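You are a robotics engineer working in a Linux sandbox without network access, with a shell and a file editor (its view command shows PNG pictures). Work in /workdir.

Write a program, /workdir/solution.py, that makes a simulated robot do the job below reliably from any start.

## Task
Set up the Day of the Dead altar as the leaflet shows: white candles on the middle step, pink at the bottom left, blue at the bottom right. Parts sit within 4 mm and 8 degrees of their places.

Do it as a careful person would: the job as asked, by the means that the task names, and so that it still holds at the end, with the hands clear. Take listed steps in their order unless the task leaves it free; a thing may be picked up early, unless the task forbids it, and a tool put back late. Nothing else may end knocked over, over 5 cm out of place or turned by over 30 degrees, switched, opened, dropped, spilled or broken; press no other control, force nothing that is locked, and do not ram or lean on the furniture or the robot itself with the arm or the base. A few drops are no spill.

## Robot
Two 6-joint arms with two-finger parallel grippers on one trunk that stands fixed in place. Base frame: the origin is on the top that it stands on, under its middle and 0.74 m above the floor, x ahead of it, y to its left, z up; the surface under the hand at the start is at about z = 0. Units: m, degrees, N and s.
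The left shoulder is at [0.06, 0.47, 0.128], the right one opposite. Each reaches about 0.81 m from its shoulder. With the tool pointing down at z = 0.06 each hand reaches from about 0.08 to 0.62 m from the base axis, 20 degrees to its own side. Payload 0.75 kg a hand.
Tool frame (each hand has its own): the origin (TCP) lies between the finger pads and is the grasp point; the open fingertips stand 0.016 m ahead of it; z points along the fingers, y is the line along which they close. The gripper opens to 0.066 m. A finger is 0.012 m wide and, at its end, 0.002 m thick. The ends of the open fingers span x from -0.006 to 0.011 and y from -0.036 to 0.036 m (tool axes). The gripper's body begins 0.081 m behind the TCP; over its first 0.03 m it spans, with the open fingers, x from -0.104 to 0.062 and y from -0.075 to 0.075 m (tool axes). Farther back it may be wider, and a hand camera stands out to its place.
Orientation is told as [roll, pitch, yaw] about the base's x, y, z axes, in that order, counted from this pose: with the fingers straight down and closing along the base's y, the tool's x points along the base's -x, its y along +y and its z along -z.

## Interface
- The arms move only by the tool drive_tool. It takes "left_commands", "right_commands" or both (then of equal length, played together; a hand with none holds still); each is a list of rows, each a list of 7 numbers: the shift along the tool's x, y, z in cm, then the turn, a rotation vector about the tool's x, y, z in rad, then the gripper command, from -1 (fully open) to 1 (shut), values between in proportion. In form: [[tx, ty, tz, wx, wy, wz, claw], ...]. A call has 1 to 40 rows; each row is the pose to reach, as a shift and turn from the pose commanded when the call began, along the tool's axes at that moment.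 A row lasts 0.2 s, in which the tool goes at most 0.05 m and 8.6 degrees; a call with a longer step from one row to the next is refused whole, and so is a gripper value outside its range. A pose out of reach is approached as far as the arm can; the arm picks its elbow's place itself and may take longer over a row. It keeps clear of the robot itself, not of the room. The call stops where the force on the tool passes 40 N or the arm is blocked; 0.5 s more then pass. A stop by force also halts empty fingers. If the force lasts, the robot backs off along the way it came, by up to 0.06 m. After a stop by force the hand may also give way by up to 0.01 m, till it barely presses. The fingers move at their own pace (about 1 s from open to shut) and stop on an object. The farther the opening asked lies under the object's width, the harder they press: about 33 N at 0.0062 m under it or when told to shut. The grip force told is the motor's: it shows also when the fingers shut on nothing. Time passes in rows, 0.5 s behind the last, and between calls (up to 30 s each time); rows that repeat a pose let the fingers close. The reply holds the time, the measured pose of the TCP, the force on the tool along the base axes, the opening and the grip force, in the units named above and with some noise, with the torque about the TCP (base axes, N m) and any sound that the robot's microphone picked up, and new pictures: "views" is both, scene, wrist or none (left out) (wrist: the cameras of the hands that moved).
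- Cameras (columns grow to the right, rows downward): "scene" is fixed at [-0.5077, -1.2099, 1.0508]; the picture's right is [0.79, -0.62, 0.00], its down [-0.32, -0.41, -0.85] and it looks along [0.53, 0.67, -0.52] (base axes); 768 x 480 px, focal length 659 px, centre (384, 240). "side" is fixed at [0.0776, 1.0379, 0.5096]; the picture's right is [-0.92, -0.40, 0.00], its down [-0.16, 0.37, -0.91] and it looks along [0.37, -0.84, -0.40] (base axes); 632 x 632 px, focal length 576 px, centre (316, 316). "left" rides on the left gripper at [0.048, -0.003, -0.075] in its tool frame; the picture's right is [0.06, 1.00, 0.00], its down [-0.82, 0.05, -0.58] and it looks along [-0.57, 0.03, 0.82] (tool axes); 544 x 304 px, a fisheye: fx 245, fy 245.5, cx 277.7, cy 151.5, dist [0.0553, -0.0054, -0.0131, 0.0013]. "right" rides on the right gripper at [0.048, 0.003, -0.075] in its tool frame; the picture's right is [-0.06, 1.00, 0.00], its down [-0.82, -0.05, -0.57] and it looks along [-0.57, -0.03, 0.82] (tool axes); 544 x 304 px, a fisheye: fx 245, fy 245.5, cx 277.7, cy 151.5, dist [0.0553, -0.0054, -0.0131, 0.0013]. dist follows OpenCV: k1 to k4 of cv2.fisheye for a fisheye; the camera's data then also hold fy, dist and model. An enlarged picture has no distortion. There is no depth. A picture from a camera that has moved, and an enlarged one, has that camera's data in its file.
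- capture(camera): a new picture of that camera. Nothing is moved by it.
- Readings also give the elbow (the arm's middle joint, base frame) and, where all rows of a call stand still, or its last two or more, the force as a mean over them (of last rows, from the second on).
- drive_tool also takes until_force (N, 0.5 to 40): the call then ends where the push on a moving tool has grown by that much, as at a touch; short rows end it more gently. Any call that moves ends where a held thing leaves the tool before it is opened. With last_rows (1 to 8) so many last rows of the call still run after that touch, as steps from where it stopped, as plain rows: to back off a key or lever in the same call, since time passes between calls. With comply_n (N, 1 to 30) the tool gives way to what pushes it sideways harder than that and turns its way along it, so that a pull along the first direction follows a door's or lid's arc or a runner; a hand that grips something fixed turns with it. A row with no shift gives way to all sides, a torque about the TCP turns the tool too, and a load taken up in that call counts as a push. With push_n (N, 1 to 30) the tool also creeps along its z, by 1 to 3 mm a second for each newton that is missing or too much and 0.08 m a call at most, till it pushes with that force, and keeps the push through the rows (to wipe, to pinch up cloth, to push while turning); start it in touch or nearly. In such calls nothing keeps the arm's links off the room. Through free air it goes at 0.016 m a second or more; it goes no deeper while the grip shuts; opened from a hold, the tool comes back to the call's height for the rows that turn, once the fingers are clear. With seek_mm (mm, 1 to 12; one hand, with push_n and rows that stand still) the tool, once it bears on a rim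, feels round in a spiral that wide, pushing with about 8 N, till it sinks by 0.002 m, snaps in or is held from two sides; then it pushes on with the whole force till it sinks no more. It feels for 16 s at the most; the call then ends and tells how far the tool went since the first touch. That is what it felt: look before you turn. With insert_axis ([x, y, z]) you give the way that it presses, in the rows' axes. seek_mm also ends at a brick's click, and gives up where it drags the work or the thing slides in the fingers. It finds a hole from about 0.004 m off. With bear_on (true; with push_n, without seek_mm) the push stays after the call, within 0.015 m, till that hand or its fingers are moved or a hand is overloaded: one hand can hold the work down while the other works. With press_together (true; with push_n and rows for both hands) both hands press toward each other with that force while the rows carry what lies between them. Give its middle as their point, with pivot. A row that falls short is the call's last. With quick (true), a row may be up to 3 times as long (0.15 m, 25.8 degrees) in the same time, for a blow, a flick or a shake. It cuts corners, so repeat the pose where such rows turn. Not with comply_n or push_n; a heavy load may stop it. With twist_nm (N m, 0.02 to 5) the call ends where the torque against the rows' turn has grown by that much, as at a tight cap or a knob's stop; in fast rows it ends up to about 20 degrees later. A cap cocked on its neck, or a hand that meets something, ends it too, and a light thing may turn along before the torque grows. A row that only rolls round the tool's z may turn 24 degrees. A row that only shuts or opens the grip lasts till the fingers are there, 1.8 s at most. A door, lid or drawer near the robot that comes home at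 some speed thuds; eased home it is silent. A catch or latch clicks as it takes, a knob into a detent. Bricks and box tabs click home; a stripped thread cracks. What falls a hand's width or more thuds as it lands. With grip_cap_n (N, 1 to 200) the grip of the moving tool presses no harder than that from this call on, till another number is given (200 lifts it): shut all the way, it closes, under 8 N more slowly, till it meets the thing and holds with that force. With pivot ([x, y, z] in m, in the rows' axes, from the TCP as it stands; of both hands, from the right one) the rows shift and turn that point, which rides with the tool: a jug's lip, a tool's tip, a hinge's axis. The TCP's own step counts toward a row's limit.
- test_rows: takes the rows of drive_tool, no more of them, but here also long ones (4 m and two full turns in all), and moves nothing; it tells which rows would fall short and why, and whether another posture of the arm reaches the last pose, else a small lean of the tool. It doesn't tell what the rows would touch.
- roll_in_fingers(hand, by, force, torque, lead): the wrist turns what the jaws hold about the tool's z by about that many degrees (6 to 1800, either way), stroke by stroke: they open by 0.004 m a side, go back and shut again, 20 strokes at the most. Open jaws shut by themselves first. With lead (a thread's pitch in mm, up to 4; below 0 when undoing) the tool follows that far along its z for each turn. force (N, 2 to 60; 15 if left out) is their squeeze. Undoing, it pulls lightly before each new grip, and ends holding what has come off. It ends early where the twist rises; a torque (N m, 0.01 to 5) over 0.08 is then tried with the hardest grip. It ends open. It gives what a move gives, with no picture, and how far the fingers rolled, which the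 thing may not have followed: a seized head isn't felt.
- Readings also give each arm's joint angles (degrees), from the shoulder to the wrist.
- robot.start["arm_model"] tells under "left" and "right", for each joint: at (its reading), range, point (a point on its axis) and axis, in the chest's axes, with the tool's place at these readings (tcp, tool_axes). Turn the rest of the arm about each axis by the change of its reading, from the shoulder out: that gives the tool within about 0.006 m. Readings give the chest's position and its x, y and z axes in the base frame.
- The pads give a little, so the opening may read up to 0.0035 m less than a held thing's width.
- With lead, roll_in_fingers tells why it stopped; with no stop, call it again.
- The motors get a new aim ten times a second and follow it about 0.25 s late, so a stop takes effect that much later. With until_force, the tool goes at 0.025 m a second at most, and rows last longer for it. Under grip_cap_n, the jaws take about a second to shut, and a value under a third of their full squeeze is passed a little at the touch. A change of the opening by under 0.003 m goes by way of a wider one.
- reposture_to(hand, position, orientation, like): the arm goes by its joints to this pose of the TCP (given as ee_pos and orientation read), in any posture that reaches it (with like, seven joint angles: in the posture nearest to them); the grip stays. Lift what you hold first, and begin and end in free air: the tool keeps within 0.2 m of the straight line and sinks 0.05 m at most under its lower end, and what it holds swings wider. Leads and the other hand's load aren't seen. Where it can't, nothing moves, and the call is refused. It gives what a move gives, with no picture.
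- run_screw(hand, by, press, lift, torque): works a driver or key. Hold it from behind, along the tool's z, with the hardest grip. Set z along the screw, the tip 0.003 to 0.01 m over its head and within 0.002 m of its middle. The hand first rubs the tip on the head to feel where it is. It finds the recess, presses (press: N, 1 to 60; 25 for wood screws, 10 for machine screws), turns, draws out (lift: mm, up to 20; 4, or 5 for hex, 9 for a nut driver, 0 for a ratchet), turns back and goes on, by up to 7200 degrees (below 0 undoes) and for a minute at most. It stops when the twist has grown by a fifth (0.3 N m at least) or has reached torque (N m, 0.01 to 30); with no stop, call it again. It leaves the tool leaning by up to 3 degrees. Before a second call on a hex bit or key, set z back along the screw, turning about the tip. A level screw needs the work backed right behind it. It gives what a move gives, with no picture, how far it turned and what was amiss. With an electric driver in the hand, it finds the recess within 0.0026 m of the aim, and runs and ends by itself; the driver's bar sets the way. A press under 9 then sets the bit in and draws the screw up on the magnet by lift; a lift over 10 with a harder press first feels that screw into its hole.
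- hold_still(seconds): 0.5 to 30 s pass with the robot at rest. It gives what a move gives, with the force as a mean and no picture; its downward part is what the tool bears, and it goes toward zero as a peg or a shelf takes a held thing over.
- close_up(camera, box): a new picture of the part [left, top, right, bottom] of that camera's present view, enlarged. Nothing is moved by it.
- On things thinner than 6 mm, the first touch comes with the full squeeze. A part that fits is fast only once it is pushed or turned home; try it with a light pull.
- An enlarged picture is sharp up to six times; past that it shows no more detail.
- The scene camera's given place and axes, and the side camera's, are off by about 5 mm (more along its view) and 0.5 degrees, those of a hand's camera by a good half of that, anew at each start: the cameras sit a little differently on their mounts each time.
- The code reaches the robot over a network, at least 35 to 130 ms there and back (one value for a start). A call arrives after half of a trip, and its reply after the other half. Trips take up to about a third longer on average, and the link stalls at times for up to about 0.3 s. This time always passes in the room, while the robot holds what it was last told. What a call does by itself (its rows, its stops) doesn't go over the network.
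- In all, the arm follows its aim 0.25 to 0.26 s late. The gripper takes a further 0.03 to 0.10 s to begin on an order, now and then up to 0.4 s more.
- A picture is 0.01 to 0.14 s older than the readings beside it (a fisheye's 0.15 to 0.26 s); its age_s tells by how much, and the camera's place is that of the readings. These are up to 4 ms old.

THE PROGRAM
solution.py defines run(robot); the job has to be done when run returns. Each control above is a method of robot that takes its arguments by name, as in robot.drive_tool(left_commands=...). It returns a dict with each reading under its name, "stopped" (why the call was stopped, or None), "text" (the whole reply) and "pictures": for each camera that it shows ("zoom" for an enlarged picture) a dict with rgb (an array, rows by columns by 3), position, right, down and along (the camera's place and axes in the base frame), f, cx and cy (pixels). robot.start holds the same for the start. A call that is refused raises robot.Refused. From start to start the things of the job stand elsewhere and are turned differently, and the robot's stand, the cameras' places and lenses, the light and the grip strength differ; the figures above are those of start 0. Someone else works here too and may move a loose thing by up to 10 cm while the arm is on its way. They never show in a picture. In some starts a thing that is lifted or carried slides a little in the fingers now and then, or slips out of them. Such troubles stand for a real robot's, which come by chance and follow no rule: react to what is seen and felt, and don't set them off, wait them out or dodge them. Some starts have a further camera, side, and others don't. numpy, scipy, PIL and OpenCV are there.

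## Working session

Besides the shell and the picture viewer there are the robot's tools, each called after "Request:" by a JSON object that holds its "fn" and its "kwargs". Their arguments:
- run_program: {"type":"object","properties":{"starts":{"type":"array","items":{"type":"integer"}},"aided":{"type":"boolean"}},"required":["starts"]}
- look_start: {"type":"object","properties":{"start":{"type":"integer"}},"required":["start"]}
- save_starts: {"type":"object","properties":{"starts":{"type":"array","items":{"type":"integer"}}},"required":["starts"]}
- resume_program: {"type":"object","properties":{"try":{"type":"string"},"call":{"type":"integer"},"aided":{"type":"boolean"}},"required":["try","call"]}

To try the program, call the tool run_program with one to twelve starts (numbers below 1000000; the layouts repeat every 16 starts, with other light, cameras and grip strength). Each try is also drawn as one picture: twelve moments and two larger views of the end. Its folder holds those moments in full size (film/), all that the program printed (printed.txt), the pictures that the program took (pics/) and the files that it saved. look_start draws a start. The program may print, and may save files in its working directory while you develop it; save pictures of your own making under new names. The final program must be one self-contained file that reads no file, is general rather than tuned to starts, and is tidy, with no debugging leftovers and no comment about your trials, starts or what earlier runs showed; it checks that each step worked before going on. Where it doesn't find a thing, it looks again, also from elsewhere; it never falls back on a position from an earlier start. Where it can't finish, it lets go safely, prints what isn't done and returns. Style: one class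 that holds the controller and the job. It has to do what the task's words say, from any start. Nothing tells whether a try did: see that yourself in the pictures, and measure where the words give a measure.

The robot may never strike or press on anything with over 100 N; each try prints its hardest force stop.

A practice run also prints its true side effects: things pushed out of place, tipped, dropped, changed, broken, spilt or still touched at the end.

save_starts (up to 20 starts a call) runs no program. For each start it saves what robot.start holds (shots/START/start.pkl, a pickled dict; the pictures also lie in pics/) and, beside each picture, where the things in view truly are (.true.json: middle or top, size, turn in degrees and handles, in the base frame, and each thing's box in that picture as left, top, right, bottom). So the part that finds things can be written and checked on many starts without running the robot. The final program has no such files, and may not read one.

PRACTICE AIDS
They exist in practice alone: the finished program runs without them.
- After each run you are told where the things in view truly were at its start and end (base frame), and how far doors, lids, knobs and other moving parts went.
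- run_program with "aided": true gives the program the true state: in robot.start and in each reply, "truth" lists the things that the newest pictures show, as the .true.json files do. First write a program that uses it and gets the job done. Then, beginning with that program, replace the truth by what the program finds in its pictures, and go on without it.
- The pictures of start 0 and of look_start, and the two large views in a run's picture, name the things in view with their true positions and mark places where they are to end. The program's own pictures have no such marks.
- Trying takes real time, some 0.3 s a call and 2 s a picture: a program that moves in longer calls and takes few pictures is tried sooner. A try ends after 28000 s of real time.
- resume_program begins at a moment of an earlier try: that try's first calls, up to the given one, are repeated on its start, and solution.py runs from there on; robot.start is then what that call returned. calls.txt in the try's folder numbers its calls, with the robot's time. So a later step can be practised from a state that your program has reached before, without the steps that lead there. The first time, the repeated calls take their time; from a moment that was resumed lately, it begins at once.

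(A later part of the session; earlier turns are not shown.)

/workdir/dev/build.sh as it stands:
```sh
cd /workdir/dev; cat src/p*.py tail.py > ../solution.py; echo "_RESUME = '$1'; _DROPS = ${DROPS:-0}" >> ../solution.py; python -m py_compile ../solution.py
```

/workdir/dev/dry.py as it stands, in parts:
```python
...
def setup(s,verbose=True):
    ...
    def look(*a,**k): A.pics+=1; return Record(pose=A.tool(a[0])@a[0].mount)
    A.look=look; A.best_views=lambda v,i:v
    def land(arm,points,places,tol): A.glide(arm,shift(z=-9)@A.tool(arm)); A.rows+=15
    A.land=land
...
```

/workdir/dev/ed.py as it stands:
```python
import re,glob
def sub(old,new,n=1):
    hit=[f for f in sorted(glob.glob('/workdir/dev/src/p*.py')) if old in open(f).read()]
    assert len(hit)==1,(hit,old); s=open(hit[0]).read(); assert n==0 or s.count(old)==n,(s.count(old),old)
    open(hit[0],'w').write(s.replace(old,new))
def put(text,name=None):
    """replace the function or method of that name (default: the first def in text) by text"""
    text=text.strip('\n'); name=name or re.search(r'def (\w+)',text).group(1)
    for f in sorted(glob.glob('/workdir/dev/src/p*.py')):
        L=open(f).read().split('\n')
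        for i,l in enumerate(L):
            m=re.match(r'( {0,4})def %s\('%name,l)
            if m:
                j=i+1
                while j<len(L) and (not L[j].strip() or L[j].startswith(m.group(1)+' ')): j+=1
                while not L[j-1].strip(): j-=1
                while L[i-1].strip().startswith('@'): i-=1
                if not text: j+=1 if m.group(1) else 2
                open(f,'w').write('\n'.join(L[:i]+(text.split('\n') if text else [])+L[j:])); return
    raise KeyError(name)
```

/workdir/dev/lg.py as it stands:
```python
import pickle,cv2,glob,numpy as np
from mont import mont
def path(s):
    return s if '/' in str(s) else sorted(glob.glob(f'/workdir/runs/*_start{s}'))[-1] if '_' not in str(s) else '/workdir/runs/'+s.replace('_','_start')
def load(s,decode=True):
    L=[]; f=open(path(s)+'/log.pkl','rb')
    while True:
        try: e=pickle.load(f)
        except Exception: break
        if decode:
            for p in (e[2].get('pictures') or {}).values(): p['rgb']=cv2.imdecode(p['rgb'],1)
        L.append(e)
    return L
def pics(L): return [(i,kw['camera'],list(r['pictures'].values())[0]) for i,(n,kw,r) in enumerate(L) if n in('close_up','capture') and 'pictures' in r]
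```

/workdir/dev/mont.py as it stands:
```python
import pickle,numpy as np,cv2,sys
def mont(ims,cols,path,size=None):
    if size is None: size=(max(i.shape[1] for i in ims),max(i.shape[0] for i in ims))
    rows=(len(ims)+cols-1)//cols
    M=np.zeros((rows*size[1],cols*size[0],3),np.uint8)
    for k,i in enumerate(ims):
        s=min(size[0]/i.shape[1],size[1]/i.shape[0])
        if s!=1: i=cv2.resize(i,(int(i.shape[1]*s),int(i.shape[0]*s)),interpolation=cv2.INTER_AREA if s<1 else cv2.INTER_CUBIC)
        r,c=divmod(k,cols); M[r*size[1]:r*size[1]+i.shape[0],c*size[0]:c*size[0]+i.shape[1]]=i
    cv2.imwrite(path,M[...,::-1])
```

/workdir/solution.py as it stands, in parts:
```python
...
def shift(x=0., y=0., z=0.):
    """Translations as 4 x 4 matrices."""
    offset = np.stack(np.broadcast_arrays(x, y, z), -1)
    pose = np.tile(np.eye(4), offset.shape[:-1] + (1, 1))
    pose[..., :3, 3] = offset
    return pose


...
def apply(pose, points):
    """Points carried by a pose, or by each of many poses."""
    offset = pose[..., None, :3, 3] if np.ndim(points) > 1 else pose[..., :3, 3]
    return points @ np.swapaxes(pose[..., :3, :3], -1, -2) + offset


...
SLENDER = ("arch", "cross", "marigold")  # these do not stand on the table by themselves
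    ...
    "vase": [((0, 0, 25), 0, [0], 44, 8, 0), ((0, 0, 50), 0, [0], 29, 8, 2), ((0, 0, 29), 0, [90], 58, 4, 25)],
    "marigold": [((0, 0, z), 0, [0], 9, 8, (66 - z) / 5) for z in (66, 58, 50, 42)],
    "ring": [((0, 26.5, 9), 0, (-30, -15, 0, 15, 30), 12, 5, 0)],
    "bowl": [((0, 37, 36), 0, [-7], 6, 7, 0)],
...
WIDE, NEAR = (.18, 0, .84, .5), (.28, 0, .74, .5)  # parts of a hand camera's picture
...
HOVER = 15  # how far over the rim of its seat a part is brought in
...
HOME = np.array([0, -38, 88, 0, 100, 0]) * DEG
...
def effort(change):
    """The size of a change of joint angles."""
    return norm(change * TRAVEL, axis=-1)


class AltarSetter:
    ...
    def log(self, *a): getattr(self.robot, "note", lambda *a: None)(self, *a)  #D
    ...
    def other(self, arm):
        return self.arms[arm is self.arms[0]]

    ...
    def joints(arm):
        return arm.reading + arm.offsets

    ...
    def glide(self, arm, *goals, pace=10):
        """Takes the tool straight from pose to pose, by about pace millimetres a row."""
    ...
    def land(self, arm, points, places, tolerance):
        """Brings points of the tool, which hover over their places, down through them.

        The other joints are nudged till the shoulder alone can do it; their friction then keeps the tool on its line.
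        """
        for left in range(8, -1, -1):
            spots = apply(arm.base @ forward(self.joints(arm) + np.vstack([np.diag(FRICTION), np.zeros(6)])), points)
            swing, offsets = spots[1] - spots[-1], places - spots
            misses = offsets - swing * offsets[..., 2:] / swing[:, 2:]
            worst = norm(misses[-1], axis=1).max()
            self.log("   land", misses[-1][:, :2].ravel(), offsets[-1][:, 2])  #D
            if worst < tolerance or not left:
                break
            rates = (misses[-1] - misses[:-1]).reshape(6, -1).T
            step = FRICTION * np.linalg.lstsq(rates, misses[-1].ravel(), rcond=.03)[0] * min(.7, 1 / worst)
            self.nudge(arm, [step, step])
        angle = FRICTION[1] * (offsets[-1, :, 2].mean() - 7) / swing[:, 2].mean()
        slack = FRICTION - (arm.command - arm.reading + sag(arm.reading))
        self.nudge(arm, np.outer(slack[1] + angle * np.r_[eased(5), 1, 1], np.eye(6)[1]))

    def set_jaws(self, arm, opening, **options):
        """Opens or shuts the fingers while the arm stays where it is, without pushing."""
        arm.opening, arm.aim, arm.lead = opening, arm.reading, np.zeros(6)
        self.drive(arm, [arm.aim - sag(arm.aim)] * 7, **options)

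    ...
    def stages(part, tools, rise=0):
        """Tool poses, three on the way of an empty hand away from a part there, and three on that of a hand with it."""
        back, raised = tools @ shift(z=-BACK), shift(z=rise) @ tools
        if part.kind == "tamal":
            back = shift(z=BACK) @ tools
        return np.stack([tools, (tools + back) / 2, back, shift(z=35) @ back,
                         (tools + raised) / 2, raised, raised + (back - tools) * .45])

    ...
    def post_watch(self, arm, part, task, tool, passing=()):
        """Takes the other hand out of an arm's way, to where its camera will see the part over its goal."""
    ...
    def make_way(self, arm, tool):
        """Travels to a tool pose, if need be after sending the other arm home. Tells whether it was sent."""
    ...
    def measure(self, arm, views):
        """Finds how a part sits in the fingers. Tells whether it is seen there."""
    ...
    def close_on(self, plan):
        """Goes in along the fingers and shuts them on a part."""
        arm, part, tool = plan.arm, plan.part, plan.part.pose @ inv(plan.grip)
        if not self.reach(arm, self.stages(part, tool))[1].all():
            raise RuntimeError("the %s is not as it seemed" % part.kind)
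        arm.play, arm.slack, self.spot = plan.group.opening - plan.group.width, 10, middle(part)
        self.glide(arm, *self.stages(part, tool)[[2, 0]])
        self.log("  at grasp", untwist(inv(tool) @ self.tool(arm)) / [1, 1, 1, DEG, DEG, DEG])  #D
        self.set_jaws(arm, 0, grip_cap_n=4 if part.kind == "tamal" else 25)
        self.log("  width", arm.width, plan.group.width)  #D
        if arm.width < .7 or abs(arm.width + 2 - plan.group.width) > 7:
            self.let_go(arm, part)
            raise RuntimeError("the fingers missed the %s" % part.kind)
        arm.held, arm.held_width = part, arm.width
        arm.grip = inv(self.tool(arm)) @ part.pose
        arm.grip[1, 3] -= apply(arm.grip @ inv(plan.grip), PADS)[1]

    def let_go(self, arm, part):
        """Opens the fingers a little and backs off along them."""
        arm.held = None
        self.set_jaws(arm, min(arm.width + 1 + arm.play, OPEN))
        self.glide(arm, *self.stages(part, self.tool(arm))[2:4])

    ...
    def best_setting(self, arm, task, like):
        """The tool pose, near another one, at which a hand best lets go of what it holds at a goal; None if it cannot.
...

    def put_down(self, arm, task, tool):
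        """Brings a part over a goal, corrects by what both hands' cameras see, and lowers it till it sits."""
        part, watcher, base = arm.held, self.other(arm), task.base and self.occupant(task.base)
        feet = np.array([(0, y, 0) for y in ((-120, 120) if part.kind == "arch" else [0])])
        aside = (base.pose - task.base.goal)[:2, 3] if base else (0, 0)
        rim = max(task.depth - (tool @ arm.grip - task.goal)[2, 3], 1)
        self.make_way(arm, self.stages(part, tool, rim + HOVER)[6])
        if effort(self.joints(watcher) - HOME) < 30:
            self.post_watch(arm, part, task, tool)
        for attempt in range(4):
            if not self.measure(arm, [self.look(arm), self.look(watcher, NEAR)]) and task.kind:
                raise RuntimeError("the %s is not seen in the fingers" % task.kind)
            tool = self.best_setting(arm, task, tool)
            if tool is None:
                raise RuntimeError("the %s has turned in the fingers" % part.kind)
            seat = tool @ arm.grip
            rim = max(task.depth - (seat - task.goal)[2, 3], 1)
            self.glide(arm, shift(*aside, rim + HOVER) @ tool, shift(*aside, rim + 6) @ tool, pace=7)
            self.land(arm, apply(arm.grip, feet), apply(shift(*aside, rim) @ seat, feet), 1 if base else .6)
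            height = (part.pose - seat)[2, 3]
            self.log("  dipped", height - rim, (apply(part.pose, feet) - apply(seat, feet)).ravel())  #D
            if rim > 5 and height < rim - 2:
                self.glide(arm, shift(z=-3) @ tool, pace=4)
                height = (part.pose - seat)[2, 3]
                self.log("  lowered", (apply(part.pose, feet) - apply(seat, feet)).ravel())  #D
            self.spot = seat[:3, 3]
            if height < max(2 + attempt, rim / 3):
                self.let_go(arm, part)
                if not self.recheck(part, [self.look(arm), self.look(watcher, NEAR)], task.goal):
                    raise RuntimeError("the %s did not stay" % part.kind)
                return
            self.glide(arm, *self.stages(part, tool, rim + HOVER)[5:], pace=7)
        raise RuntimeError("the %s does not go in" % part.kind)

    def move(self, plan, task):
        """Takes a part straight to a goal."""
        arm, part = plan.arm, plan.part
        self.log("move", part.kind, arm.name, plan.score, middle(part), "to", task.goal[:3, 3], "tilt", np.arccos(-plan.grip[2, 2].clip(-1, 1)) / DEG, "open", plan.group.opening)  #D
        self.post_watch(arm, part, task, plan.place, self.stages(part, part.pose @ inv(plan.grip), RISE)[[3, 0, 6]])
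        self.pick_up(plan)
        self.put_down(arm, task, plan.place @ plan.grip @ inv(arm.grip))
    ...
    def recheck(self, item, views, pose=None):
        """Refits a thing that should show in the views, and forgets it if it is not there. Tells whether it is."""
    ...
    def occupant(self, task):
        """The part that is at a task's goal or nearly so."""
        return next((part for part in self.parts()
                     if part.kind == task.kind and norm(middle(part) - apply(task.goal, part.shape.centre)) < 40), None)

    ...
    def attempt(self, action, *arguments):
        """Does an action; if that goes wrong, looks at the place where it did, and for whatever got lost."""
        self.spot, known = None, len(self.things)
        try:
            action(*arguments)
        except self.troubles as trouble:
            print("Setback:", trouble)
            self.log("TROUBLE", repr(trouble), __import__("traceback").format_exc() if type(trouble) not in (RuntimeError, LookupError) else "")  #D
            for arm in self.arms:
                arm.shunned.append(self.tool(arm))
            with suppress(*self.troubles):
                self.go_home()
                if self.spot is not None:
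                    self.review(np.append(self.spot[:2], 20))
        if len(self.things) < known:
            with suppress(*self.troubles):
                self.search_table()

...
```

View /tmp/a.png

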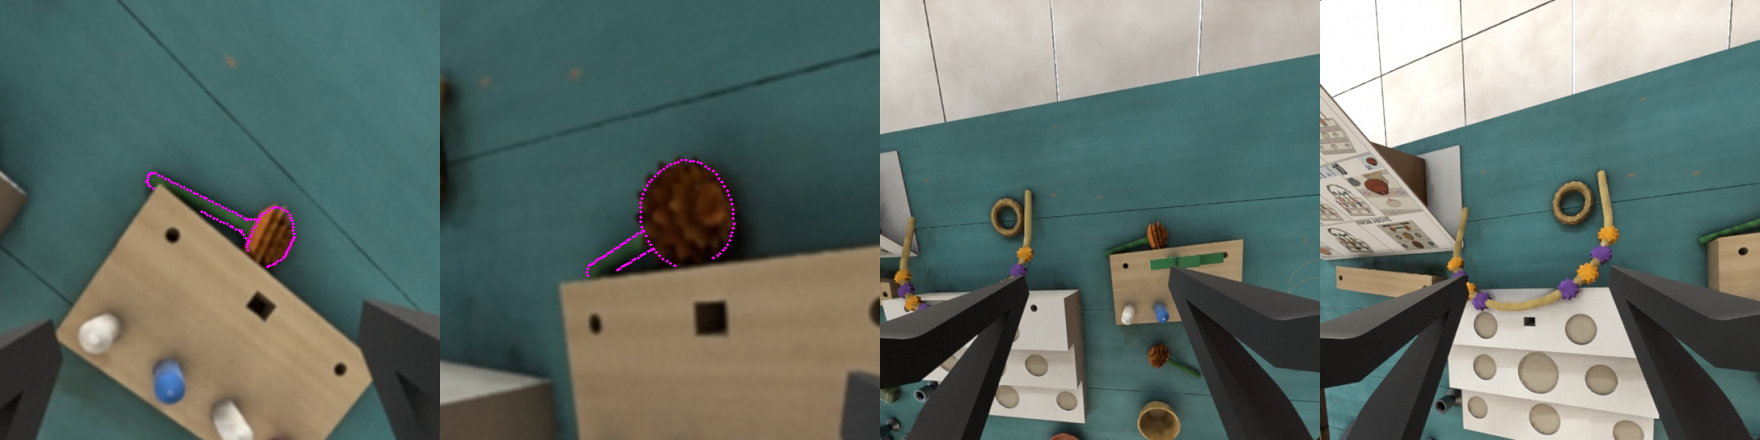

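```bash
cd /workdir/dev; python - <<'E'
from ed import *
sub('''(66 - z) / 5) for z in (66, 58, 50, 42)],''','''(66 - z) / 5) for z in (66, 58, 50, 42)]
    + [((0, 0, 93), 0, [0], 39, 6, 25), ((0, 14, 93), 0, [90], 22, 4, 25)],''')
sub('''        self.set_jaws(arm, 0, grip_cap_n=4 if part.kind == "tamal" else 25)''','''        soft = part.kind in ("tamal", "marigold") and plan.group.width > 15
        self.set_jaws(arm, 0, grip_cap_n=4 if soft else 25)''')
sub("for left in range(8, -1, -1):","for lenience in (1, 1, 1, 1, 1.2, 1.4, 1.6, 1.8, 2, 2.3, 2.6, 3, np.inf):")
sub("if worst < tolerance or not left:","if worst < tolerance * lenience:")
put('''
    def put_down(self, arm, task, tool):
        """Brings a part over a goal, corrects by what both hands' cameras see, and lowers it till it sits."""
        part, watcher, base = arm.held, self.other(arm), task.base and self.occupant(task.base)
        feet = np.array([(0, y, 0) for y in ((-120, 120) if part.kind == "arch" else [0])])
        aside = (base.pose - task.base.goal)[:2, 3] if base else (0, 0)
        rim = max(task.depth - (tool @ arm.grip - task.goal)[2, 3], 1)
        self.make_way(arm, self.stages(part, tool, rim + HOVER)[6])
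        if effort(self.joints(watcher) - HOME) < 30:
            self.post_watch(arm, part, task, tool)
        for attempt in range(4):
            if not self.measure(arm, [self.look(arm), self.look(watcher, NEAR)]) and task.kind:
                raise RuntimeError("the %s is not seen in the fingers" % task.kind)
            tool = self.best_setting(arm, task, tool)
            if tool is None:
                raise RuntimeError("the %s has turned in the fingers" % part.kind)
            seat = tool @ arm.grip
            rim = max(task.depth - (seat - task.goal)[2, 3], 1)
            self.glide(arm, shift(*aside, rim + HOVER) @ tool, shift(*aside, rim + 3 + 3 * len(feet)) @ tool, pace=7)
            self.land(arm, apply(arm.grip, feet), apply(shift(*aside, rim) @ seat, feet), 1 if base else .6)
            height = (part.pose - seat)[2, 3]
            self.log("  dipped", height - rim, (apply(part.pose, feet) - apply(seat, feet)).ravel())  #D
            if rim > 5 and height < rim - 2:
                self.glide(arm, shift(z=-3) @ tool, pace=4)
                height = (part.pose - seat)[2, 3]
                self.log("  lowered", (apply(part.pose, feet) - apply(seat, feet)).ravel())  #D
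                if task.depth > 10 and self.measure(arm, [self.look(arm), self.look(watcher, NEAR)]):
                    height = norm(apply(part.pose, feet) - apply(seat, feet), axis=1).max()
                    self.log("  sunk", height, rim / 3, part.kind)  #D
                elif part.kind == "arch":
                    height = rim
            self.spot = seat[:3, 3]
            if height < max(2 + attempt, rim / 3):
                self.let_go(arm, part)
                if not self.recheck(part, [self.look(arm), self.look(watcher, NEAR)], task.goal):
                    raise RuntimeError("the %s did not stay" % part.kind)
                return
            self.glide(arm, *self.stages(part, tool, rim + HOVER)[5:], pace=7)
        raise RuntimeError("the %s does not go in" % part.kind)
''')
sub('''                if task.depth > 10 and self.measure(arm, [self.look(arm), self.look(watcher, NEAR)]):
                    height = norm(apply(part.pose, feet) - apply(seat, feet), axis=1).max()
                    self.log("  sunk", height, rim / 3, part.kind)  #D
                elif part.kind == "arch":
                    height = rim
''','')
sub('''            if height < max(2 + attempt, rim / 3):
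''','''            if height < max(2 + attempt, rim / 3) and (task.kind not in SLENDER or self.sits(arm, feet, seat)):
''')
sub('''    def put_down(self''','''    def sits(self, arm, feet, seat):
        """Whether both hands' cameras show the feet of a held part at their places."""
        seen = self.measure(arm, [self.look(arm), self.look(self.other(arm), NEAR)])
        self.log("  sunk", norm(apply(self.tool(arm) @ arm.grip, feet) - apply(seat, feet), axis=1).max(), arm.held.kind)  #D
        return seen and norm(apply(self.tool(arm) @ arm.grip, feet) - apply(seat, feet), axis=1).max() < 12

    def put_down(self''')
sub('''            print("Setback:", trouble)
''','')
E
DROPS=0.25 sh build.sh; tail -1 ../solution.py; timeout 150 python dry.py 17 | tail -2
```

```text
_RESUME = ''; _DROPS = 0.25
  23   905 TROUBLE RuntimeError('no place to put the arch down') 
  23   931 UNDONE ['arch', 'cross', 'vase', 'vase', 'marigold', 'marigold', 'ring', 'bowl', 'candlestick', 'candlestick', 'candlestick', 'candlestick', 'white candle', 'white candle', 'pink candle', 'blue candle', 'plate', 'tamal']
```

Request:
{"fn": "run_program", "kwargs": {"starts": [48,49,50,51,53,55,58,59], "aided": true}}

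```text
start 48: the program ran to its end; ended at 3588 s after 1159 calls; force stops 0; side effects: none; picture: runs/018_start48/film.png
truly, at the start (base frame, m): wooden cross middle [0.46, -0.274, 0.084], turned -62.0 degrees; clay candlestick middle [0.356, 0.316, 0.022], turned 100.0 degrees; altar candle middle [0.359, -0.242, 0.052], turned -62.0 degrees; clay candlestick middle [0.117, 0.228, 0.022], turned 128.0 degrees; altar candle middle [0.405, -0.331, 0.052], turned -62.0 degrees; clay candlestick middle [0.297, 0.457, 0.022], turned -173.0 degrees; altar candle middle [0.429, -0.375, 0.052], turned -62.0 degrees; clay candlestick middle [0.199, 0.293, 0.022], turned 178.0 degrees; altar candle middle [0.382, -0.287, 0.052], turned -62.0 degrees; bud vase middle [0.293, 0.538, 0.029], turned 17.0 degrees; paper marigold middle [0.536, -0.383, 0.013], turned 163.0 degrees; bud vase middle [0.407, 0.502, 0.029], turned -172.0 degrees; paper marigold middle [0.666, -0.046, 0.014], turned 90.0 degrees; cane arch middle [0.507, 0.428, 0.117], turned -91.0 degrees; vine ring middle [0.6, 0.125, 0.008], turned 144.0 degrees; gourd bowl middle [0.212, -0.315, 0.021], turned 22.0 degrees
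truly, at the end (base frame, m): wooden cross middle [0.46, 0.07, 0.136], turned 88.0 degrees; clay candlestick middle [0.375, 0.164, 0.081], turned 55.0 degrees; altar candle middle [0.375, 0.165, 0.127], turned 46.0 degrees; clay candlestick middle [0.374, -0.025, 0.081], turned -129.0 degrees; altar candle middle [0.375, -0.024, 0.127], turned -65.0 degrees; clay candlestick middle [0.28, 0.205, 0.049], turned 144.0 degrees; altar candle middle [0.381, 0.019, 0.087], turned -62.0 degrees; clay candlestick middle [0.279, -0.066, 0.049], turned 147.0 degrees; altar candle middle [0.279, -0.065, 0.095], turned -114.0 degrees; bud vase middle [0.453, 0.139, 0.12], turned -108.0 degrees; paper marigold middle [0.452, 0.141, 0.157], turned -169.0 degrees; bud vase middle [0.453, 0.0, 0.12], turned -35.0 degrees; paper marigold middle [0.501, -0.463, 0.054], turned 76.0 degrees; cane arch middle [0.49, 0.069, 0.169], turned -90.0 degrees; vine ring middle [0.374, 0.069, 0.067], turned -157.0 degrees; gourd bowl middle [0.375, 0.071, 0.089], turned -129.0 degrees
Not done: marigold, bowl, pink candle
real 2219 cpu 240

start 49: the program ran to its end; ended at 2467 s after 853 calls; force stops 0; side effects: none; picture: runs/018_start49/film.png
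truly, at the start (base frame, m): wooden cross middle [0.377, -0.361, 0.084], turned -103.0 degrees; clay candlestick middle [0.108, 0.091, 0.022], turned 124.0 degrees; altar candle middle [0.32, -0.271, 0.052], turned -103.0 degrees; clay candlestick middle [0.22, 0.5, 0.022], turned -151.0 degrees; altar candle middle [0.298, -0.369, 0.052], turned -103.0 degrees; clay candlestick middle [0.193, 0.366, 0.022], turned 25.0 degrees; altar candle middle [0.287, -0.418, 0.052], turned -103.0 degrees; clay candlestick middle [0.131, 0.267, 0.022], turned -70.0 degrees; altar candle middle [0.309, -0.32, 0.052], turned -103.0 degrees; bud vase middle [0.041, 0.214, 0.029], turned -98.0 degrees; paper marigold middle [0.51, -0.081, 0.014], turned 84.0 degrees; bud vase middle [0.299, 0.456, 0.029], turned -33.0 degrees; paper marigold middle [0.197, -0.186, 0.027], turned 140.0 degrees; cane arch middle [0.412, 0.345, 0.117], turned -89.0 degrees; vine ring middle [0.309, 0.297, 0.008], turned 109.0 degrees; gourd bowl middle [0.179, -0.329, 0.021], turned 28.0 degrees
truly, at the end (base frame, m): wooden cross middle [0.323, 0.045, 0.107], turned -48.0 degrees; clay candlestick middle [0.276, -0.075, 0.081], turned -102.0 degrees; altar candle middle [0.274, 0.116, 0.127], turned -41.0 degrees; clay candlestick middle [0.274, 0.116, 0.081], turned 57.0 degrees; altar candle middle [0.276, -0.075, 0.127], turned -105.0 degrees; clay candlestick middle [0.18, -0.115, 0.049], turned -124.0 degrees; altar candle middle [0.18, 0.154, 0.095], turned 44.0 degrees; clay candlestick middle [0.18, 0.155, 0.049], turned -90.0 degrees; altar candle middle [0.18, -0.115, 0.095], turned -51.0 degrees; bud vase middle [0.352, -0.048, 0.12], turned 22.0 degrees; paper marigold middle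 [0.353, -0.049, 0.157], turned -49.0 degrees; bud vase middle [0.352, 0.091, 0.12], turned 71.0 degrees; paper marigold middle [0.352, 0.09, 0.157], turned -49.0 degrees; cane arch middle [0.39, 0.02, 0.169], turned -90.0 degrees; vine ring middle [0.275, 0.02, 0.067], turned 5.0 degrees; gourd bowl middle [0.275, 0.02, 0.088], turned 12.0 degrees
Not done: cross
real 1787 cpu 282

start 50: the program ran to its end; ended at 1295 s after 492 calls; force stops 0; side effects: none; picture: runs/018_start50/film.png
truly, at the start (base frame, m): wooden cross middle [0.436, -0.225, 0.084], turned -96.0 degrees; clay candlestick middle [0.214, 0.283, 0.022], turned 3.0 degrees; altar candle middle [0.369, -0.142, 0.052], turned -96.0 degrees; clay candlestick middle [0.238, 0.353, 0.022], turned -23.0 degrees; altar candle middle [0.359, -0.242, 0.052], turned -96.0 degrees; clay candlestick middle [0.313, 0.321, 0.022], turned 145.0 degrees; altar candle middle [0.353, -0.292, 0.052], turned -96.0 degrees; clay candlestick middle [0.354, 0.577, 0.022], turned -152.0 degrees; altar candle middle [0.364, -0.192, 0.052], turned -96.0 degrees; bud vase middle [0.218, 0.536, 0.029], turned -39.0 degrees; paper marigold middle [0.681, -0.277, 0.014], turned 29.0 degrees; bud vase middle [0.349, 0.447, 0.029], turned -23.0 degrees; paper marigold middle [0.604, -0.12, 0.013], turned -16.0 degrees; cane arch middle [0.517, 0.442, 0.117], turned -92.0 degrees; vine ring middle [0.603, -0.001, 0.008], turned 13.0 degrees; gourd bowl middle [0.402, -0.479, 0.021], turned -24.0 degrees
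truly, at the end (base frame, m): wooden cross middle [0.46, 0.07, 0.136], turned 88.0 degrees; clay candlestick middle [0.28, 0.206, 0.049], turned 3.0 degrees; altar candle middle [0.376, 0.166, 0.127], turned -109.0 degrees; clay candlestick middle [0.279, -0.065, 0.049], turned 134.0 degrees; altar candle middle [0.377, -0.025, 0.127], turned -107.0 degrees; clay candlestick middle [0.376, 0.166, 0.081], turned 98.0 degrees; altar candle middle [0.28, 0.207, 0.095], turned 9.0 degrees; clay candlestick middle [0.377, -0.025, 0.081], turned 107.0 degrees; altar candle middle [0.279, -0.064, 0.095], turned -78.0 degrees; bud vase middle [0.453, 0.0, 0.12], turned -80.0 degrees; paper marigold middle [0.452, 0.14, 0.157], turned 71.0 degrees; bud vase middle [0.452, 0.14, 0.12], turned 109.0 degrees; paper marigold middle [0.453, 0.001, 0.157], turned 58.0 degrees; cane arch middle [0.488, 0.07, 0.169], turned -90.0 degrees; vine ring middle [0.376, 0.07, 0.067], turned -2.0 degrees; gourd bowl middle [0.376, 0.07, 0.088], turned 98.0 degrees
The altar is set up.
real 991 cpu 100

start 51: the program ran to its end; ended at 1716 s after 614 calls; force stops 0; side effects: none; picture: runs/018_start51/film.png
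truly, at the start (base frame, m): wooden cross middle [0.449, -0.184, 0.084], turned -87.0 degrees; clay candlestick middle [0.112, 0.04, 0.022], turned -152.0 degrees; altar candle middle [0.371, -0.112, 0.052], turned -87.0 degrees; clay candlestick middle [0.311, 0.436, 0.022], turned 54.0 degrees; altar candle middle [0.376, -0.212, 0.052], turned -87.0 degrees; clay candlestick middle [0.049, 0.172, 0.022], turned 107.0 degrees; altar candle middle [0.378, -0.262, 0.052], turned -87.0 degrees; clay candlestick middle [0.139, 0.58, 0.022], turned -44.0 degrees; altar candle middle [0.373, -0.162, 0.052], turned -87.0 degrees; bud vase middle [0.275, 0.33, 0.029], turned 118.0 degrees; paper marigold middle [0.177, -0.279, 0.014], turned -135.0 degrees; bud vase middle [0.489, 0.268, 0.029], turned 168.0 degrees; paper marigold middle [0.303, -0.351, 0.013], turned -115.0 degrees; cane arch middle [0.483, 0.45, 0.117], turned -94.0 degrees; vine ring middle [0.502, 0.17, 0.008], turned 165.0 degrees; gourd bowl middle [0.199, -0.133, 0.021], turned -88.0 degrees
truly, at the end (base frame, m): wooden cross middle [0.41, 0.12, 0.136], turned -90.0 degrees; clay candlestick middle [0.324, 0.214, 0.081], turned -136.0 degrees; altar candle middle [0.324, 0.213, 0.127], turned -59.0 degrees; clay candlestick middle [0.229, -0.015, 0.049], turned -102.0 degrees; altar candle middle [0.327, 0.025, 0.127], turned -166.0 degrees; clay candlestick middle [0.326, 0.025, 0.081], turned 169.0 degrees; altar candle middle [0.231, 0.256, 0.095], turned -134.0 degrees; clay candlestick middle [0.231, 0.256, 0.049], turned 122.0 degrees; altar candle middle [0.229, -0.014, 0.095], turned -32.0 degrees; bud vase middle [0.403, 0.189, 0.12], turned -125.0 degrees; paper marigold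 middle [0.403, 0.05, 0.157], turned 94.0 degrees; bud vase middle [0.403, 0.05, 0.12], turned 50.0 degrees; paper marigold middle [0.402, 0.189, 0.157], turned 105.0 degrees; cane arch middle [0.44, 0.12, 0.169], turned -90.0 degrees; vine ring middle [0.325, 0.121, 0.067], turned -29.0 degrees; gourd bowl middle [0.325, 0.121, 0.088], turned -61.0 degrees
The altar is set up.
real 1254 cpu 125

start 53: the program ran to its end; ended at 1574 s after 546 calls; force stops 0; side effects: none; picture: runs/018_start53/film.png
truly, at the start (base frame, m): wooden cross middle [0.575, -0.126, 0.084], turned -96.0 degrees; clay candlestick middle [0.385, 0.576, 0.022], turned 71.0 degrees; altar candle middle [0.507, -0.044, 0.052], turned -96.0 degrees; clay candlestick middle [0.384, 0.43, 0.022], turned 96.0 degrees; altar candle middle [0.497, -0.144, 0.052], turned -96.0 degrees; clay candlestick middle [0.5, 0.275, 0.022], turned 90.0 degrees; altar candle middle [0.492, -0.193, 0.052], turned -96.0 degrees; clay candlestick middle [0.165, 0.363, 0.022], turned -25.0 degrees; altar candle middle [0.502, -0.094, 0.052], turned -96.0 degrees; bud vase middle [0.399, 0.339, 0.029], turned -29.0 degrees; paper marigold middle [0.189, -0.248, 0.014], turned 142.0 degrees; bud vase middle [0.21, 0.524, 0.029], turned 176.0 degrees; paper marigold middle [0.203, -0.127, 0.014], turned 88.0 degrees; cane arch middle [0.482, 0.473, 0.117], turned -87.0 degrees; vine ring middle [0.134, 0.26, 0.008], turned 178.0 degrees; gourd bowl middle [0.31, -0.367, 0.021], turned 169.0 degrees
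truly, at the end (base frame, m): wooden cross middle [0.41, 0.12, 0.136], turned 89.0 degrees; clay candlestick middle [0.326, 0.214, 0.081], turned 22.0 degrees; altar candle middle [0.289, -0.039, 0.071], turned -27.0 degrees; clay candlestick middle [0.326, 0.025, 0.081], turned 79.0 degrees; altar candle middle [0.326, 0.214, 0.127], turned -31.0 degrees; clay candlestick middle [0.23, -0.015, 0.049], turned -15.0 degrees; altar candle middle [0.229, 0.256, 0.095], turned 152.0 degrees; clay candlestick middle [0.23, 0.256, 0.049], turned -72.0 degrees; altar candle middle [0.23, -0.015, 0.095], turned -60.0 degrees; bud vase middle [0.403, 0.05, 0.12], turned 30.0 degrees; paper marigold middle [0.403, 0.05, 0.157], turned 116.0 degrees; bud vase middle [0.402, 0.19, 0.12], turned -79.0 degrees; paper marigold middle [0.401, 0.191, 0.157], turned 113.0 degrees; cane arch middle [0.44, 0.12, 0.169], turned -90.0 degrees; vine ring middle [0.325, 0.12, 0.067], turned 163.0 degrees; gourd bowl middle [0.325, 0.12, 0.088], turned -70.0 degrees
Not done: white candle
real 1163 cpu 140

start 55: the program ran to its end; ended at 1842 s after 663 calls; force stops 0; side effects: none; picture: runs/018_start55/film.png
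truly, at the start (base frame, m): wooden cross middle [0.552, -0.365, 0.084], turned -86.0 degrees; clay candlestick middle [0.146, 0.252, 0.022], turned 54.0 degrees; altar candle middle [0.473, -0.295, 0.052], turned -86.0 degrees; clay candlestick middle [0.148, 0.35, 0.022], turned -149.0 degrees; altar candle middle [0.479, -0.395, 0.052], turned -86.0 degrees; clay candlestick middle [0.276, 0.181, 0.022], turned 69.0 degrees; altar candle middle [0.482, -0.445, 0.052], turned -86.0 degrees; clay candlestick middle [0.406, 0.473, 0.022], turned -127.0 degrees; altar candle middle [0.476, -0.345, 0.052], turned -86.0 degrees; bud vase middle [0.062, 0.244, 0.029], turned 23.0 degrees; paper marigold middle [0.562, -0.196, 0.014], turned 176.0 degrees; bud vase middle [0.389, 0.191, 0.029], turned 52.0 degrees; paper marigold middle [0.364, -0.379, 0.014], turned 149.0 degrees; cane arch middle [0.523, 0.322, 0.117], turned -97.0 degrees; vine ring middle [0.641, -0.077, 0.008], turned 155.0 degrees; gourd bowl middle [0.251, -0.347, 0.021], turned -50.0 degrees
truly, at the end (base frame, m): wooden cross middle [0.46, -0.03, 0.136], turned -90.0 degrees; clay candlestick middle [0.374, -0.125, 0.081], turned -52.0 degrees; altar candle middle [0.376, 0.064, 0.127], turned -158.0 degrees; clay candlestick middle [0.279, 0.105, 0.049], turned -67.0 degrees; altar candle middle [0.375, -0.124, 0.127], turned -105.0 degrees; clay candlestick middle [0.376, 0.064, 0.081], turned 60.0 degrees; altar candle middle [0.279, 0.105, 0.095], turned 33.0 degrees; clay candlestick middle [0.281, -0.166, 0.049], turned -135.0 degrees; altar candle middle [0.281, -0.165, 0.095], turned -41.0 degrees; bud vase middle [0.453, -0.101, 0.12], turned 115.0 degrees; paper marigold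 middle [0.452, -0.101, 0.157], turned 88.0 degrees; bud vase middle [0.452, 0.04, 0.12], turned 83.0 degrees; paper marigold middle [0.454, 0.04, 0.157], turned 86.0 degrees; cane arch middle [0.55, 0.167, 0.066], turned -69.0 degrees; vine ring middle [0.375, -0.031, 0.067], turned 135.0 degrees; gourd bowl middle [0.375, -0.031, 0.088], turned 50.0 degrees
Not done: arch
real 1311 cpu 134

start 58: the program ran to its end; ended at 1469 s after 562 calls; force stops 0; side effects: none; picture: runs/018_start58/film.png
truly, at the start (base frame, m): wooden cross middle [0.454, -0.372, 0.084], turned -91.0 degrees; clay candlestick middle [0.381, 0.254, 0.022], turned 94.0 degrees; altar candle middle [0.381, -0.295, 0.052], turned -91.0 degrees; clay candlestick middle [0.276, 0.228, 0.022], turned 68.0 degrees; altar candle middle [0.379, -0.395, 0.052], turned -91.0 degrees; clay candlestick middle [0.146, 0.203, 0.022], turned 118.0 degrees; altar candle middle [0.378, -0.445, 0.052], turned -91.0 degrees; clay candlestick middle [0.358, 0.432, 0.022], turned -59.0 degrees; altar candle middle [0.38, -0.345, 0.052], turned -91.0 degrees; bud vase middle [0.147, 0.339, 0.029], turned -162.0 degrees; paper marigold middle [0.656, -0.486, 0.013], turned -61.0 degrees; bud vase middle [0.208, 0.095, 0.029], turned -168.0 degrees; paper marigold middle [0.431, -0.262, 0.032], turned 146.0 degrees; cane arch middle [0.531, 0.338, 0.117], turned -92.0 degrees; vine ring middle [0.591, -0.053, 0.008], turned 90.0 degrees; gourd bowl middle [0.241, -0.462, 0.021], turned -68.0 degrees
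truly, at the end (base frame, m): wooden cross middle [0.46, -0.03, 0.136], turned -90.0 degrees; clay candlestick middle [0.376, 0.065, 0.081], turned 55.0 degrees; altar candle middle [0.377, 0.065, 0.127], turned -14.0 degrees; clay candlestick middle [0.281, 0.104, 0.049], turned 54.0 degrees; altar candle middle [0.376, -0.125, 0.127], turned -131.0 degrees; clay candlestick middle [0.375, -0.125, 0.081], turned 38.0 degrees; altar candle middle [0.281, 0.105, 0.095], turned -60.0 degrees; clay candlestick middle [0.28, -0.165, 0.049], turned 165.0 degrees; altar candle middle [0.28, -0.164, 0.095], turned -9.0 degrees; bud vase middle [0.453, -0.1, 0.12], turned -6.0 degrees; paper marigold middle [0.453, -0.099, 0.157], turned 74.0 degrees; bud vase middle [0.452, 0.04, 0.12], turned 176.0 degrees; paper marigold middle [0.452, 0.04, 0.157], turned -31.0 degrees; cane arch middle [0.49, -0.03, 0.169], turned -90.0 degrees; vine ring middle [0.375, -0.031, 0.067], turned -51.0 degrees; gourd bowl middle [0.375, -0.031, 0.088], turned 80.0 degrees
The altar is set up.
real 1070 cpu 113

start 59: the program ran to its end; ended at 1768 s after 639 calls; force stops 0; side effects: none; picture: runs/018_start59/film.png
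truly, at the start (base frame, m): wooden cross middle [0.484, -0.236, 0.084], turned -91.0 degrees; clay candlestick middle [0.358, 0.522, 0.022], turned 120.0 degrees; altar candle middle [0.41, -0.16, 0.052], turned -91.0 degrees; clay candlestick middle [0.347, 0.287, 0.022], turned 146.0 degrees; altar candle middle [0.408, -0.26, 0.052], turned -91.0 degrees; clay candlestick middle [0.349, 0.405, 0.022], turned -55.0 degrees; altar candle middle [0.407, -0.31, 0.052], turned -91.0 degrees; clay candlestick middle [0.145, 0.323, 0.022], turned -35.0 degrees; altar candle middle [0.409, -0.21, 0.052], turned -91.0 degrees; bud vase middle [0.239, 0.305, 0.029], turned 119.0 degrees; paper marigold middle [0.416, -0.416, 0.014], turned 89.0 degrees; bud vase middle [0.448, 0.445, 0.029], turned 0.0 degrees; paper marigold middle [0.601, -0.22, 0.014], turned -165.0 degrees; cane arch middle [0.532, 0.433, 0.117], turned -88.0 degrees; vine ring middle [0.447, 0.327, 0.008], turned -81.0 degrees; gourd bowl middle [0.2, -0.318, 0.021], turned 133.0 degrees
truly, at the end (base frame, m): wooden cross middle [0.46, 0.07, 0.136], turned 89.0 degrees; clay candlestick middle [0.374, -0.024, 0.081], turned -90.0 degrees; altar candle middle [0.375, 0.165, 0.127], turned 0.0 degrees; clay candlestick middle [0.375, 0.164, 0.081], turned 146.0 degrees; altar candle middle [0.374, -0.023, 0.127], turned -48.0 degrees; clay candlestick middle [0.281, 0.204, 0.049], turned -46.0 degrees; altar candle middle [0.28, 0.204, 0.095], turned 31.0 degrees; clay candlestick middle [0.281, -0.065, 0.049], turned -9.0 degrees; altar candle middle [0.281, -0.064, 0.095], turned -90.0 degrees; bud vase middle [0.454, 0.139, 0.12], turned -91.0 degrees; paper marigold middle [0.454, 0.139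, 0.157], turned 122.0 degrees; bud vase middle [0.453, 0.0, 0.12], turned -63.0 degrees; paper marigold middle [0.455, 0.0, 0.157], turned -57.0 degrees; cane arch middle [0.49, 0.07, 0.169], turned -90.0 degrees; vine ring middle [0.375, 0.071, 0.067], turned 115.0 degrees; gourd bowl middle [0.375, 0.071, 0.088], turned -102.0 degrees
The altar is set up.
real 1303 cpu 147
```

```bash
cd /workdir/dev; sed -i 's/shift(z=-9)@A.tool(arm)/shift(z=-6-3*len(points))@A.tool(arm)/' dry.py; cat > ev.sh <<'E'
for d in /workdir/runs/$1_*; do echo "== ${d##*start}: $(grep -E 'INJECT|TROUBLE|SEARCH|UNDONE|CRASH| lean|no watch' $d/notes.txt | sed -E "s/^([0-9]+) [0-9]+ /\1 /; s/TROUBLE [A-Za-z]*\(.//; s/.\) *$//; s/the (left|right) arm stopped: //; s/the //g; s/[{}']//g; s/  */ /g" | awk '{k=$0; sub(/^[0-9]+ /,"",k); if(k==p){c++}else{if(c)printf "x%d",c+1; c=0; printf "; %s",$0}; p=k}' | cut -c1-${2:-700})"; done
E
sh ev.sh 018 900; grep -h sunk ../runs/018_*/notes.txt | awk '{a[$5]=a[$5]" "$4}END{for(k in a)print k,a[k]}'
```

```text
== 48: ; 120 INJECT vase; 122 vase slipped out; 133 things have been moved; 210 INJECT marigold; 212 marigold slipped out; 228 INJECT marigold; 230 marigold slipped out; 247 fingers missed marigold; 258 things have been movedx3; 292 SEARCH marigold: 1x2; 357 things have been movedx3; 410 INJECT bowl; 412 bowl slipped out; 425 things have been moved; 599 INJECT white candle; 601 white candle slipped out; 633 INJECT pink candle; 635 pink candle slipped out; 645 SEARCH marigold: 1; 683 fingers missed pink candlex2; 713 SEARCH marigold: 1; 754 fingers missed pink candlex2; 783 SEARCH marigold: 1; 823 fingers missed pink candle; 833 SEARCH marigold: 1; 869 INJECT bowl; 871 bowl slipped out; 903 fingers missed bowl; 916 things have been moved; 941 pink candle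 is out of reachx2; 964 INJECT blue candle; 966 blue candle slipped out; 979 things have been moved; 1013 INJECT bowl; 1015 bowl slipped out; 10
== 49: ; 214 INJECT candlestick; 216 candlestick slipped out; 231 INJECT candlestick; 233 candlestick slipped out; 250 fingers missed candlestick; 348 INJECT white candle; 350 white candle slipped out; 533 cross is out of reachx3; 557 SEARCH cross: 1; 596 no watch; 602 INJECT bowl; 604 bowl slipped out; 613 SEARCH bowl: 1; 647 things have been movedx2; 670 SEARCH marigold: 1; 706 INJECT marigold; 708 marigold slipped out; 725 fingers missed vase; 756 things have been moved; 792 SEARCH cross: 1; 853 UNDONE [cross]
== 50: ; 134 INJECT vase; 136 vase slipped out; 226 ring is out of reachx2; 331 fingers missed candlestick; 401 INJECT pink candle; 403 pink candle slipped out; 492 UNDONE []
== 51: ; 168 fingers missed vase; 184 INJECT vase; 186 vase slipped out; 196 SEARCH vase: 1; 256 lean 1.50; 356 it found no way there; nothing moved) Traceback (most recent call last):; 364 INJECT candlestick; 366 candlestick slipped out; 401 things have been moved; 419 candlestick slipped out; 475 INJECT white candle; 477 white candle slipped out; 555 INJECT plate; 557 plate slipped out; 614 UNDONE []
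== 53: ; 135 INJECT vase; 137 vase slipped out; 246 INJECT candlestick; 248 candlestick slipped out; 351 INJECT white candle; 353 white candle slipped out; 366 things have been moved; 376 white candle is out of reachx3; 407 INJECT pink candle; 409 pink candle slipped out; 419 SEARCH marigold: 1; 456 INJECT pink candle; 458 pink candle slipped out; 546 UNDONE [white candle]
== 55: ; 64 INJECT arch; 66 arch slipped out; 76 SEARCH arch: 1x4; 242 INJECT vase; 244 vase slipped out; 298 INJECT marigold; 300 marigold slipped out; 316 INJECT marigold; 318 marigold slipped out; 413 INJECT candlestick; 415 candlestick slipped out; 430 INJECT candlestick; 432 candlestick slipped out; 448 INJECT candlestick; 450 candlestick slipped out; 535 INJECT white candle; 537 white candle slipped out; 663 UNDONE [arch]
== 58: ; 66 INJECT ring; 68 ring slipped out; 149 INJECT vase; 151 vase slipped out; 184 INJECT vase; 186 vase slipped out; 256 INJECT ring; 258 ring slipped out; 268 SEARCH marigold: 1; 305 fingers missed ring; 562 UNDONE []
== 59: ; 65 tamal slipped out; 226 things have been moved; 242 INJECT marigold; 244 marigold slipped out; 278 things have been moved; 297 lean 0.75; 344 INJECT candlestick; 346 candlestick slipped out; 399 INJECT candlestick; 401 candlestick slipped out; 417 INJECT candlestick; 419 candlestick slipped out; 429 SEARCH marigold: 1; 535 INJECT white candle; 537 white candle slipped out; 639 UNDONE []
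cross  0.66 1.28 0.54 0.77 0.60 1.09 0.97 0.95
arch  1.72 2.85 1.60 3.50 1.47 1.40 1.20
marigold  1.49 2.25 1.24 1.17 1.68 5.09 4.50 1.22 2.45 1.13 1.58 1.86 1.50 0.89 1.00 0.72 2.37 5.00 2.91
```

```bash
cd /workdir/dev; cat > nt.sh <<'E'
# nt.sh run from to [extra filter]
grep -v -E "register|land|credit|presence|seek|CHECKP${4:+|$4}" /workdir/runs/$(echo $1 | sed 's/_/_start/')/notes.txt | awk -v a=$2 -v b=$3 '($1+0>=a && $1+0<=b)' | sed -E 's/^([0-9]+) [0-9]+ /\1 /; s/  */ /g' | cut -c1-170
E
grep -E ' cross' ../runs/018_start49/notes.txt | sed 's/  */ /g' | cut -c1-130 | head -24; echo; sh nt.sh 018_51 350 357 recheck; grep -A14 -m1 'no way there' ../runs/018_start51/notes.txt | grep -E '^    [a-z]' ; python - <<'E'
import lg,numpy as np
np.set_printoptions(precision=2,suppress=True,linewidth=200)
L=lg.load('018_51',False)
for i in range(353,359):
    n,kw,r=L[i]; print(i,n,{k:(np.array(v).shape,np.array(v)[-1]) if 'comm' in k else np.array(v) for k,v in kw.items()}); print('   ',r.get('text','').split('time:')[0][:300],r.get('left_joint angles'),r.get('right_joint angles'),r.get('left_ee_pos'),r.get('right_ee_pos'),r.get('refused'))
E
```

```text
58 149 seek cross 1 [ 0.83 -0.69]
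77 218 move cross right -19.13 [ 376.28 -363.08 83.35] to [362.05 18.41 58. ] tilt 40.00 open 32
80 229 before grasp 1.00 [ 1.26 0.18 -0.42] [ 0.31 0.41 -0. ] [1.] cross
80 229 credit 1.00 cross
98 261 sunk 1.28 cross
102 267 placed 0.89 [-0.39 0.19 0.13] [-0.01 0.08 -1.04] [0.89] cross
102 267 credit 0.89 cross
475 1247 recheck 0.63 [ 0.43 -0.11 0.34] [ 0.03 -0.16 -0.16] [0.63 0.68 0.59 0.71] cross
475 1247 credit 0.63 cross
533 1428 recheck 0.23 [-24.91 1.49 -8.01] [-12.04 -7.37 27.29] [0. 0. 0.15 0.23] cross
533 1428 credit -0.11 cross
533 1428 seek cross 1 [ 0.45 0.28 0.26 0.26 0.23 -0.73 -0.75 -0.75]
533 1428 TROUBLE RuntimeError('the cross is out of reach') 
541 1457 recheck 0.34 [ 0.67 -0.16 -0.04] [-0.06 0.43 -1.4 ] [0.34 0.32 0.33 0.32] cross
541 1457 credit 0.34 cross
541 1457 TROUBLE RuntimeError('the cross is out of reach') 
549 1484 recheck 0.34 [-0.74 0.04 0.6 ] [-0.22 0.04 -0.53] [0.34 0.34 0.35 0.34] cross
549 1484 credit 0.34 cross
549 1484 TROUBLE RuntimeError('the cross is out of reach') 
557 1510 recheck 0.30 [-0.34 0.3 -0.19] [ 0.11 0.25 -0.26] [0.3 0.3 0.3 0.31] cross
557 1510 credit 0.30 cross
557 1510 seek cross 1 [ 0.25 0.24 0.2 0.17 0.13 0. 0. -0.74]
588 1586 seek cross 1 [ 0.3 0.27 0.17 0.14 -0.03 -0.72 -0.75 -0.75]
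596 1615 seek cross 1 [ 0.39 0.15 0.08 0.06 -0.07 -0.67 -0.75 -0.75]

353 placed 0.85 [ 0.93 0.02 -0.12] [ 0.54 -0.06 -0.05] [0.85] candlestick
353 move candlestick left -12.79 [304.57 436.12 22.77] to [225.14 254.86 27. ] tilt 10.00 open 46
356 TROUBLE Refused('it found no way there; nothing moved') Traceback (most recent call last):
    action(*arguments)
    self.move(plan, task)
    self.post_watch(arm, part, task, plan.place, self.stages(part, part.pose @ inv(plan.grip), RISE)[[3, 0, 6]])
    self.travel(watcher, self.vantage(watcher, points, distances, 50, [(tool @ arm.mount)[:3, 3]], ghosts, part))
    self.follow(arm, np.vstack(path))
353 close_up {'camera': array('right', dtype='<U5'), 'box': array([152,   0, 403, 152])}
    1.76 times; it has an f, cx and cy of its own None None None None None
354 drive_tool {'right_commands': ((40, 7), array([ 16.42, -21.91,  -6.08,  -0.01,   0.42,   2.46,  -1.  ]))}
     [62.5, 33.7, 0.0, 51.9, -6.6, 91.0, 34.5] [61.7, 2.4, 0.0, 62.0, 15.9, 67.2, -32.1] [0.3236, 0.0135, 0.1696] [0.247, -0.0152, 0.4282] None
355 drive_tool {'right_commands': ((25, 7), array([ 7.79,  8.04, 15.2 ,  0.06,  0.13, -1.48, -1.  ]))}
     [62.5, 33.8, 0.0, 51.8, -6.6, 91.1, 34.5] [78.9, 8.4, 0.0, 68.3, -11.9, 58.6, -90.7] [0.3239, 0.0133, 0.1694] [0.1974, 0.0476, 0.3475] None
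356 reposture_to {'hand': array('right', dtype='<U5'), 'position': array([0.2 , 0.05, 0.36]), 'orientation': array([-46.38,  11.94, 166.31])}
     None None None None it found no way there; nothing moved
357 drive_tool {'right_commands': ((35, 7), array([ 18.15,  32.29, -38.04,   0.32,   1.06,   2.61,  -1.  ]))}
     [62.5, 33.8, 0.0, 51.7, -6.6, 91.1, 34.5] [-4.2, -38.3, 0.0, 87.9, 0.0, 100.3, -2.7] [0.324, 0.0132, 0.1691] [0.2487, -0.4841, 0.4222] None
358 drive_tool {'left_commands': ((23, 7), array([ 24.52,  39.47, -26.26,  -0.17,  -0.41,  -0.53,  -0.37]))}
     [2.1, -38.1, 0.0, 88.0, -4.5, 98.4, 3.5] [-4.2, -38.4, 0.0, 88.0, 0.0, 100.4, -2.7] [0.2563, 0.4782, 0.4249] [0.2486, -0.4839, 0.4215] None
```

```bash
cd /workdir/dev; sh nt.sh 018_49 465 535 'recheck|grasp|width|dipped|lowered'; python - <<'E'
from dv import *
L=lg.load('018_51',False); r=L[355][2]; print(r['stopped'], r['text'][:60], '...',[l for l in r['text'].split('\n') if 'reach' in l or 'row' in l])
L=lg.load('018_49',False); prev=None
for i,(n,kw,r) in enumerate(L):
    for t in r.get('truth') or []:
        if t['name']=='wooden cross':
            c=np.array(t.get('centre'))*1000
            if i>100 and (prev is None or norm(c-prev)>3): print(i,n,list(kw)[:1],c,r.get('left_ee_pos'),r.get('right_ee_pos')); prev=c
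E
```

```text
465 placed 0.87 [-1.37 -0.14 0.36] [-0.15 -0.02 0.14] [0.87] tamal
475 move vase right -66.33 [ 483.95 -119.96 18.27] by the other hand
487 measure 0.93 [ 1.67 -0.49 -1.5 -0.14 -1.98 -0.72] [0.93]
492 deliver vase left [353.58 -51.53 91. ]
496 measure 0.62 [-0.54 -0.07 0.23 -0.12 -0.17 0.14] [0.62 0.61 0.6 0.65]
504 placed 0.88 [0.34 0.27 0.21] [0.54 0.18 0.11] [0.88] vase
504 move marigold left -52.65 [375.84 -12.71 105.45] to [353.58 -51.53 103. ] tilt 40.00 open 47
510 route left 42 3 [-0.05 23.3 ]
514 measure 0.65 [ 0.52 -0.03 0.24 0.04 1.86 0.01] [0.65 0.68 0.68 0.67]
519 measure 0.75 [ 0.03 0.1 -1.31 -0.41 0.72 -0.07] [0.7 0.75 0.67 0.72]
519 sunk 1.68 marigold
523 placed 0.78 [ 2. 2.32 -0.09] [-2.04 0.69 -0.12] [0.71 0.78 0.75 0.78] marigold
533 TROUBLE RuntimeError('the cross is out of reach') 
None time: 944.9
left_ee_pos: [0.3239, 0.0133, 0.1694]
left_orien ... ['right hand out of reach, approached as far as the arm can: row 18 (row 18: the arm would meet the other arm; short by 0.018 m and 1.0 degrees)']
101 close_up ['camera'] [360.  20. 136.] None None
510 drive_tool ['left_commands'] [358.  22. 142.] [0.3274, 0.0182, 0.1827] [0.3872, -0.1836, 0.2555]
511 drive_tool ['left_commands'] [323.  45. 107.] [0.3342, -0.0339, 0.2713] [0.3873, -0.1838, 0.2569]
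```

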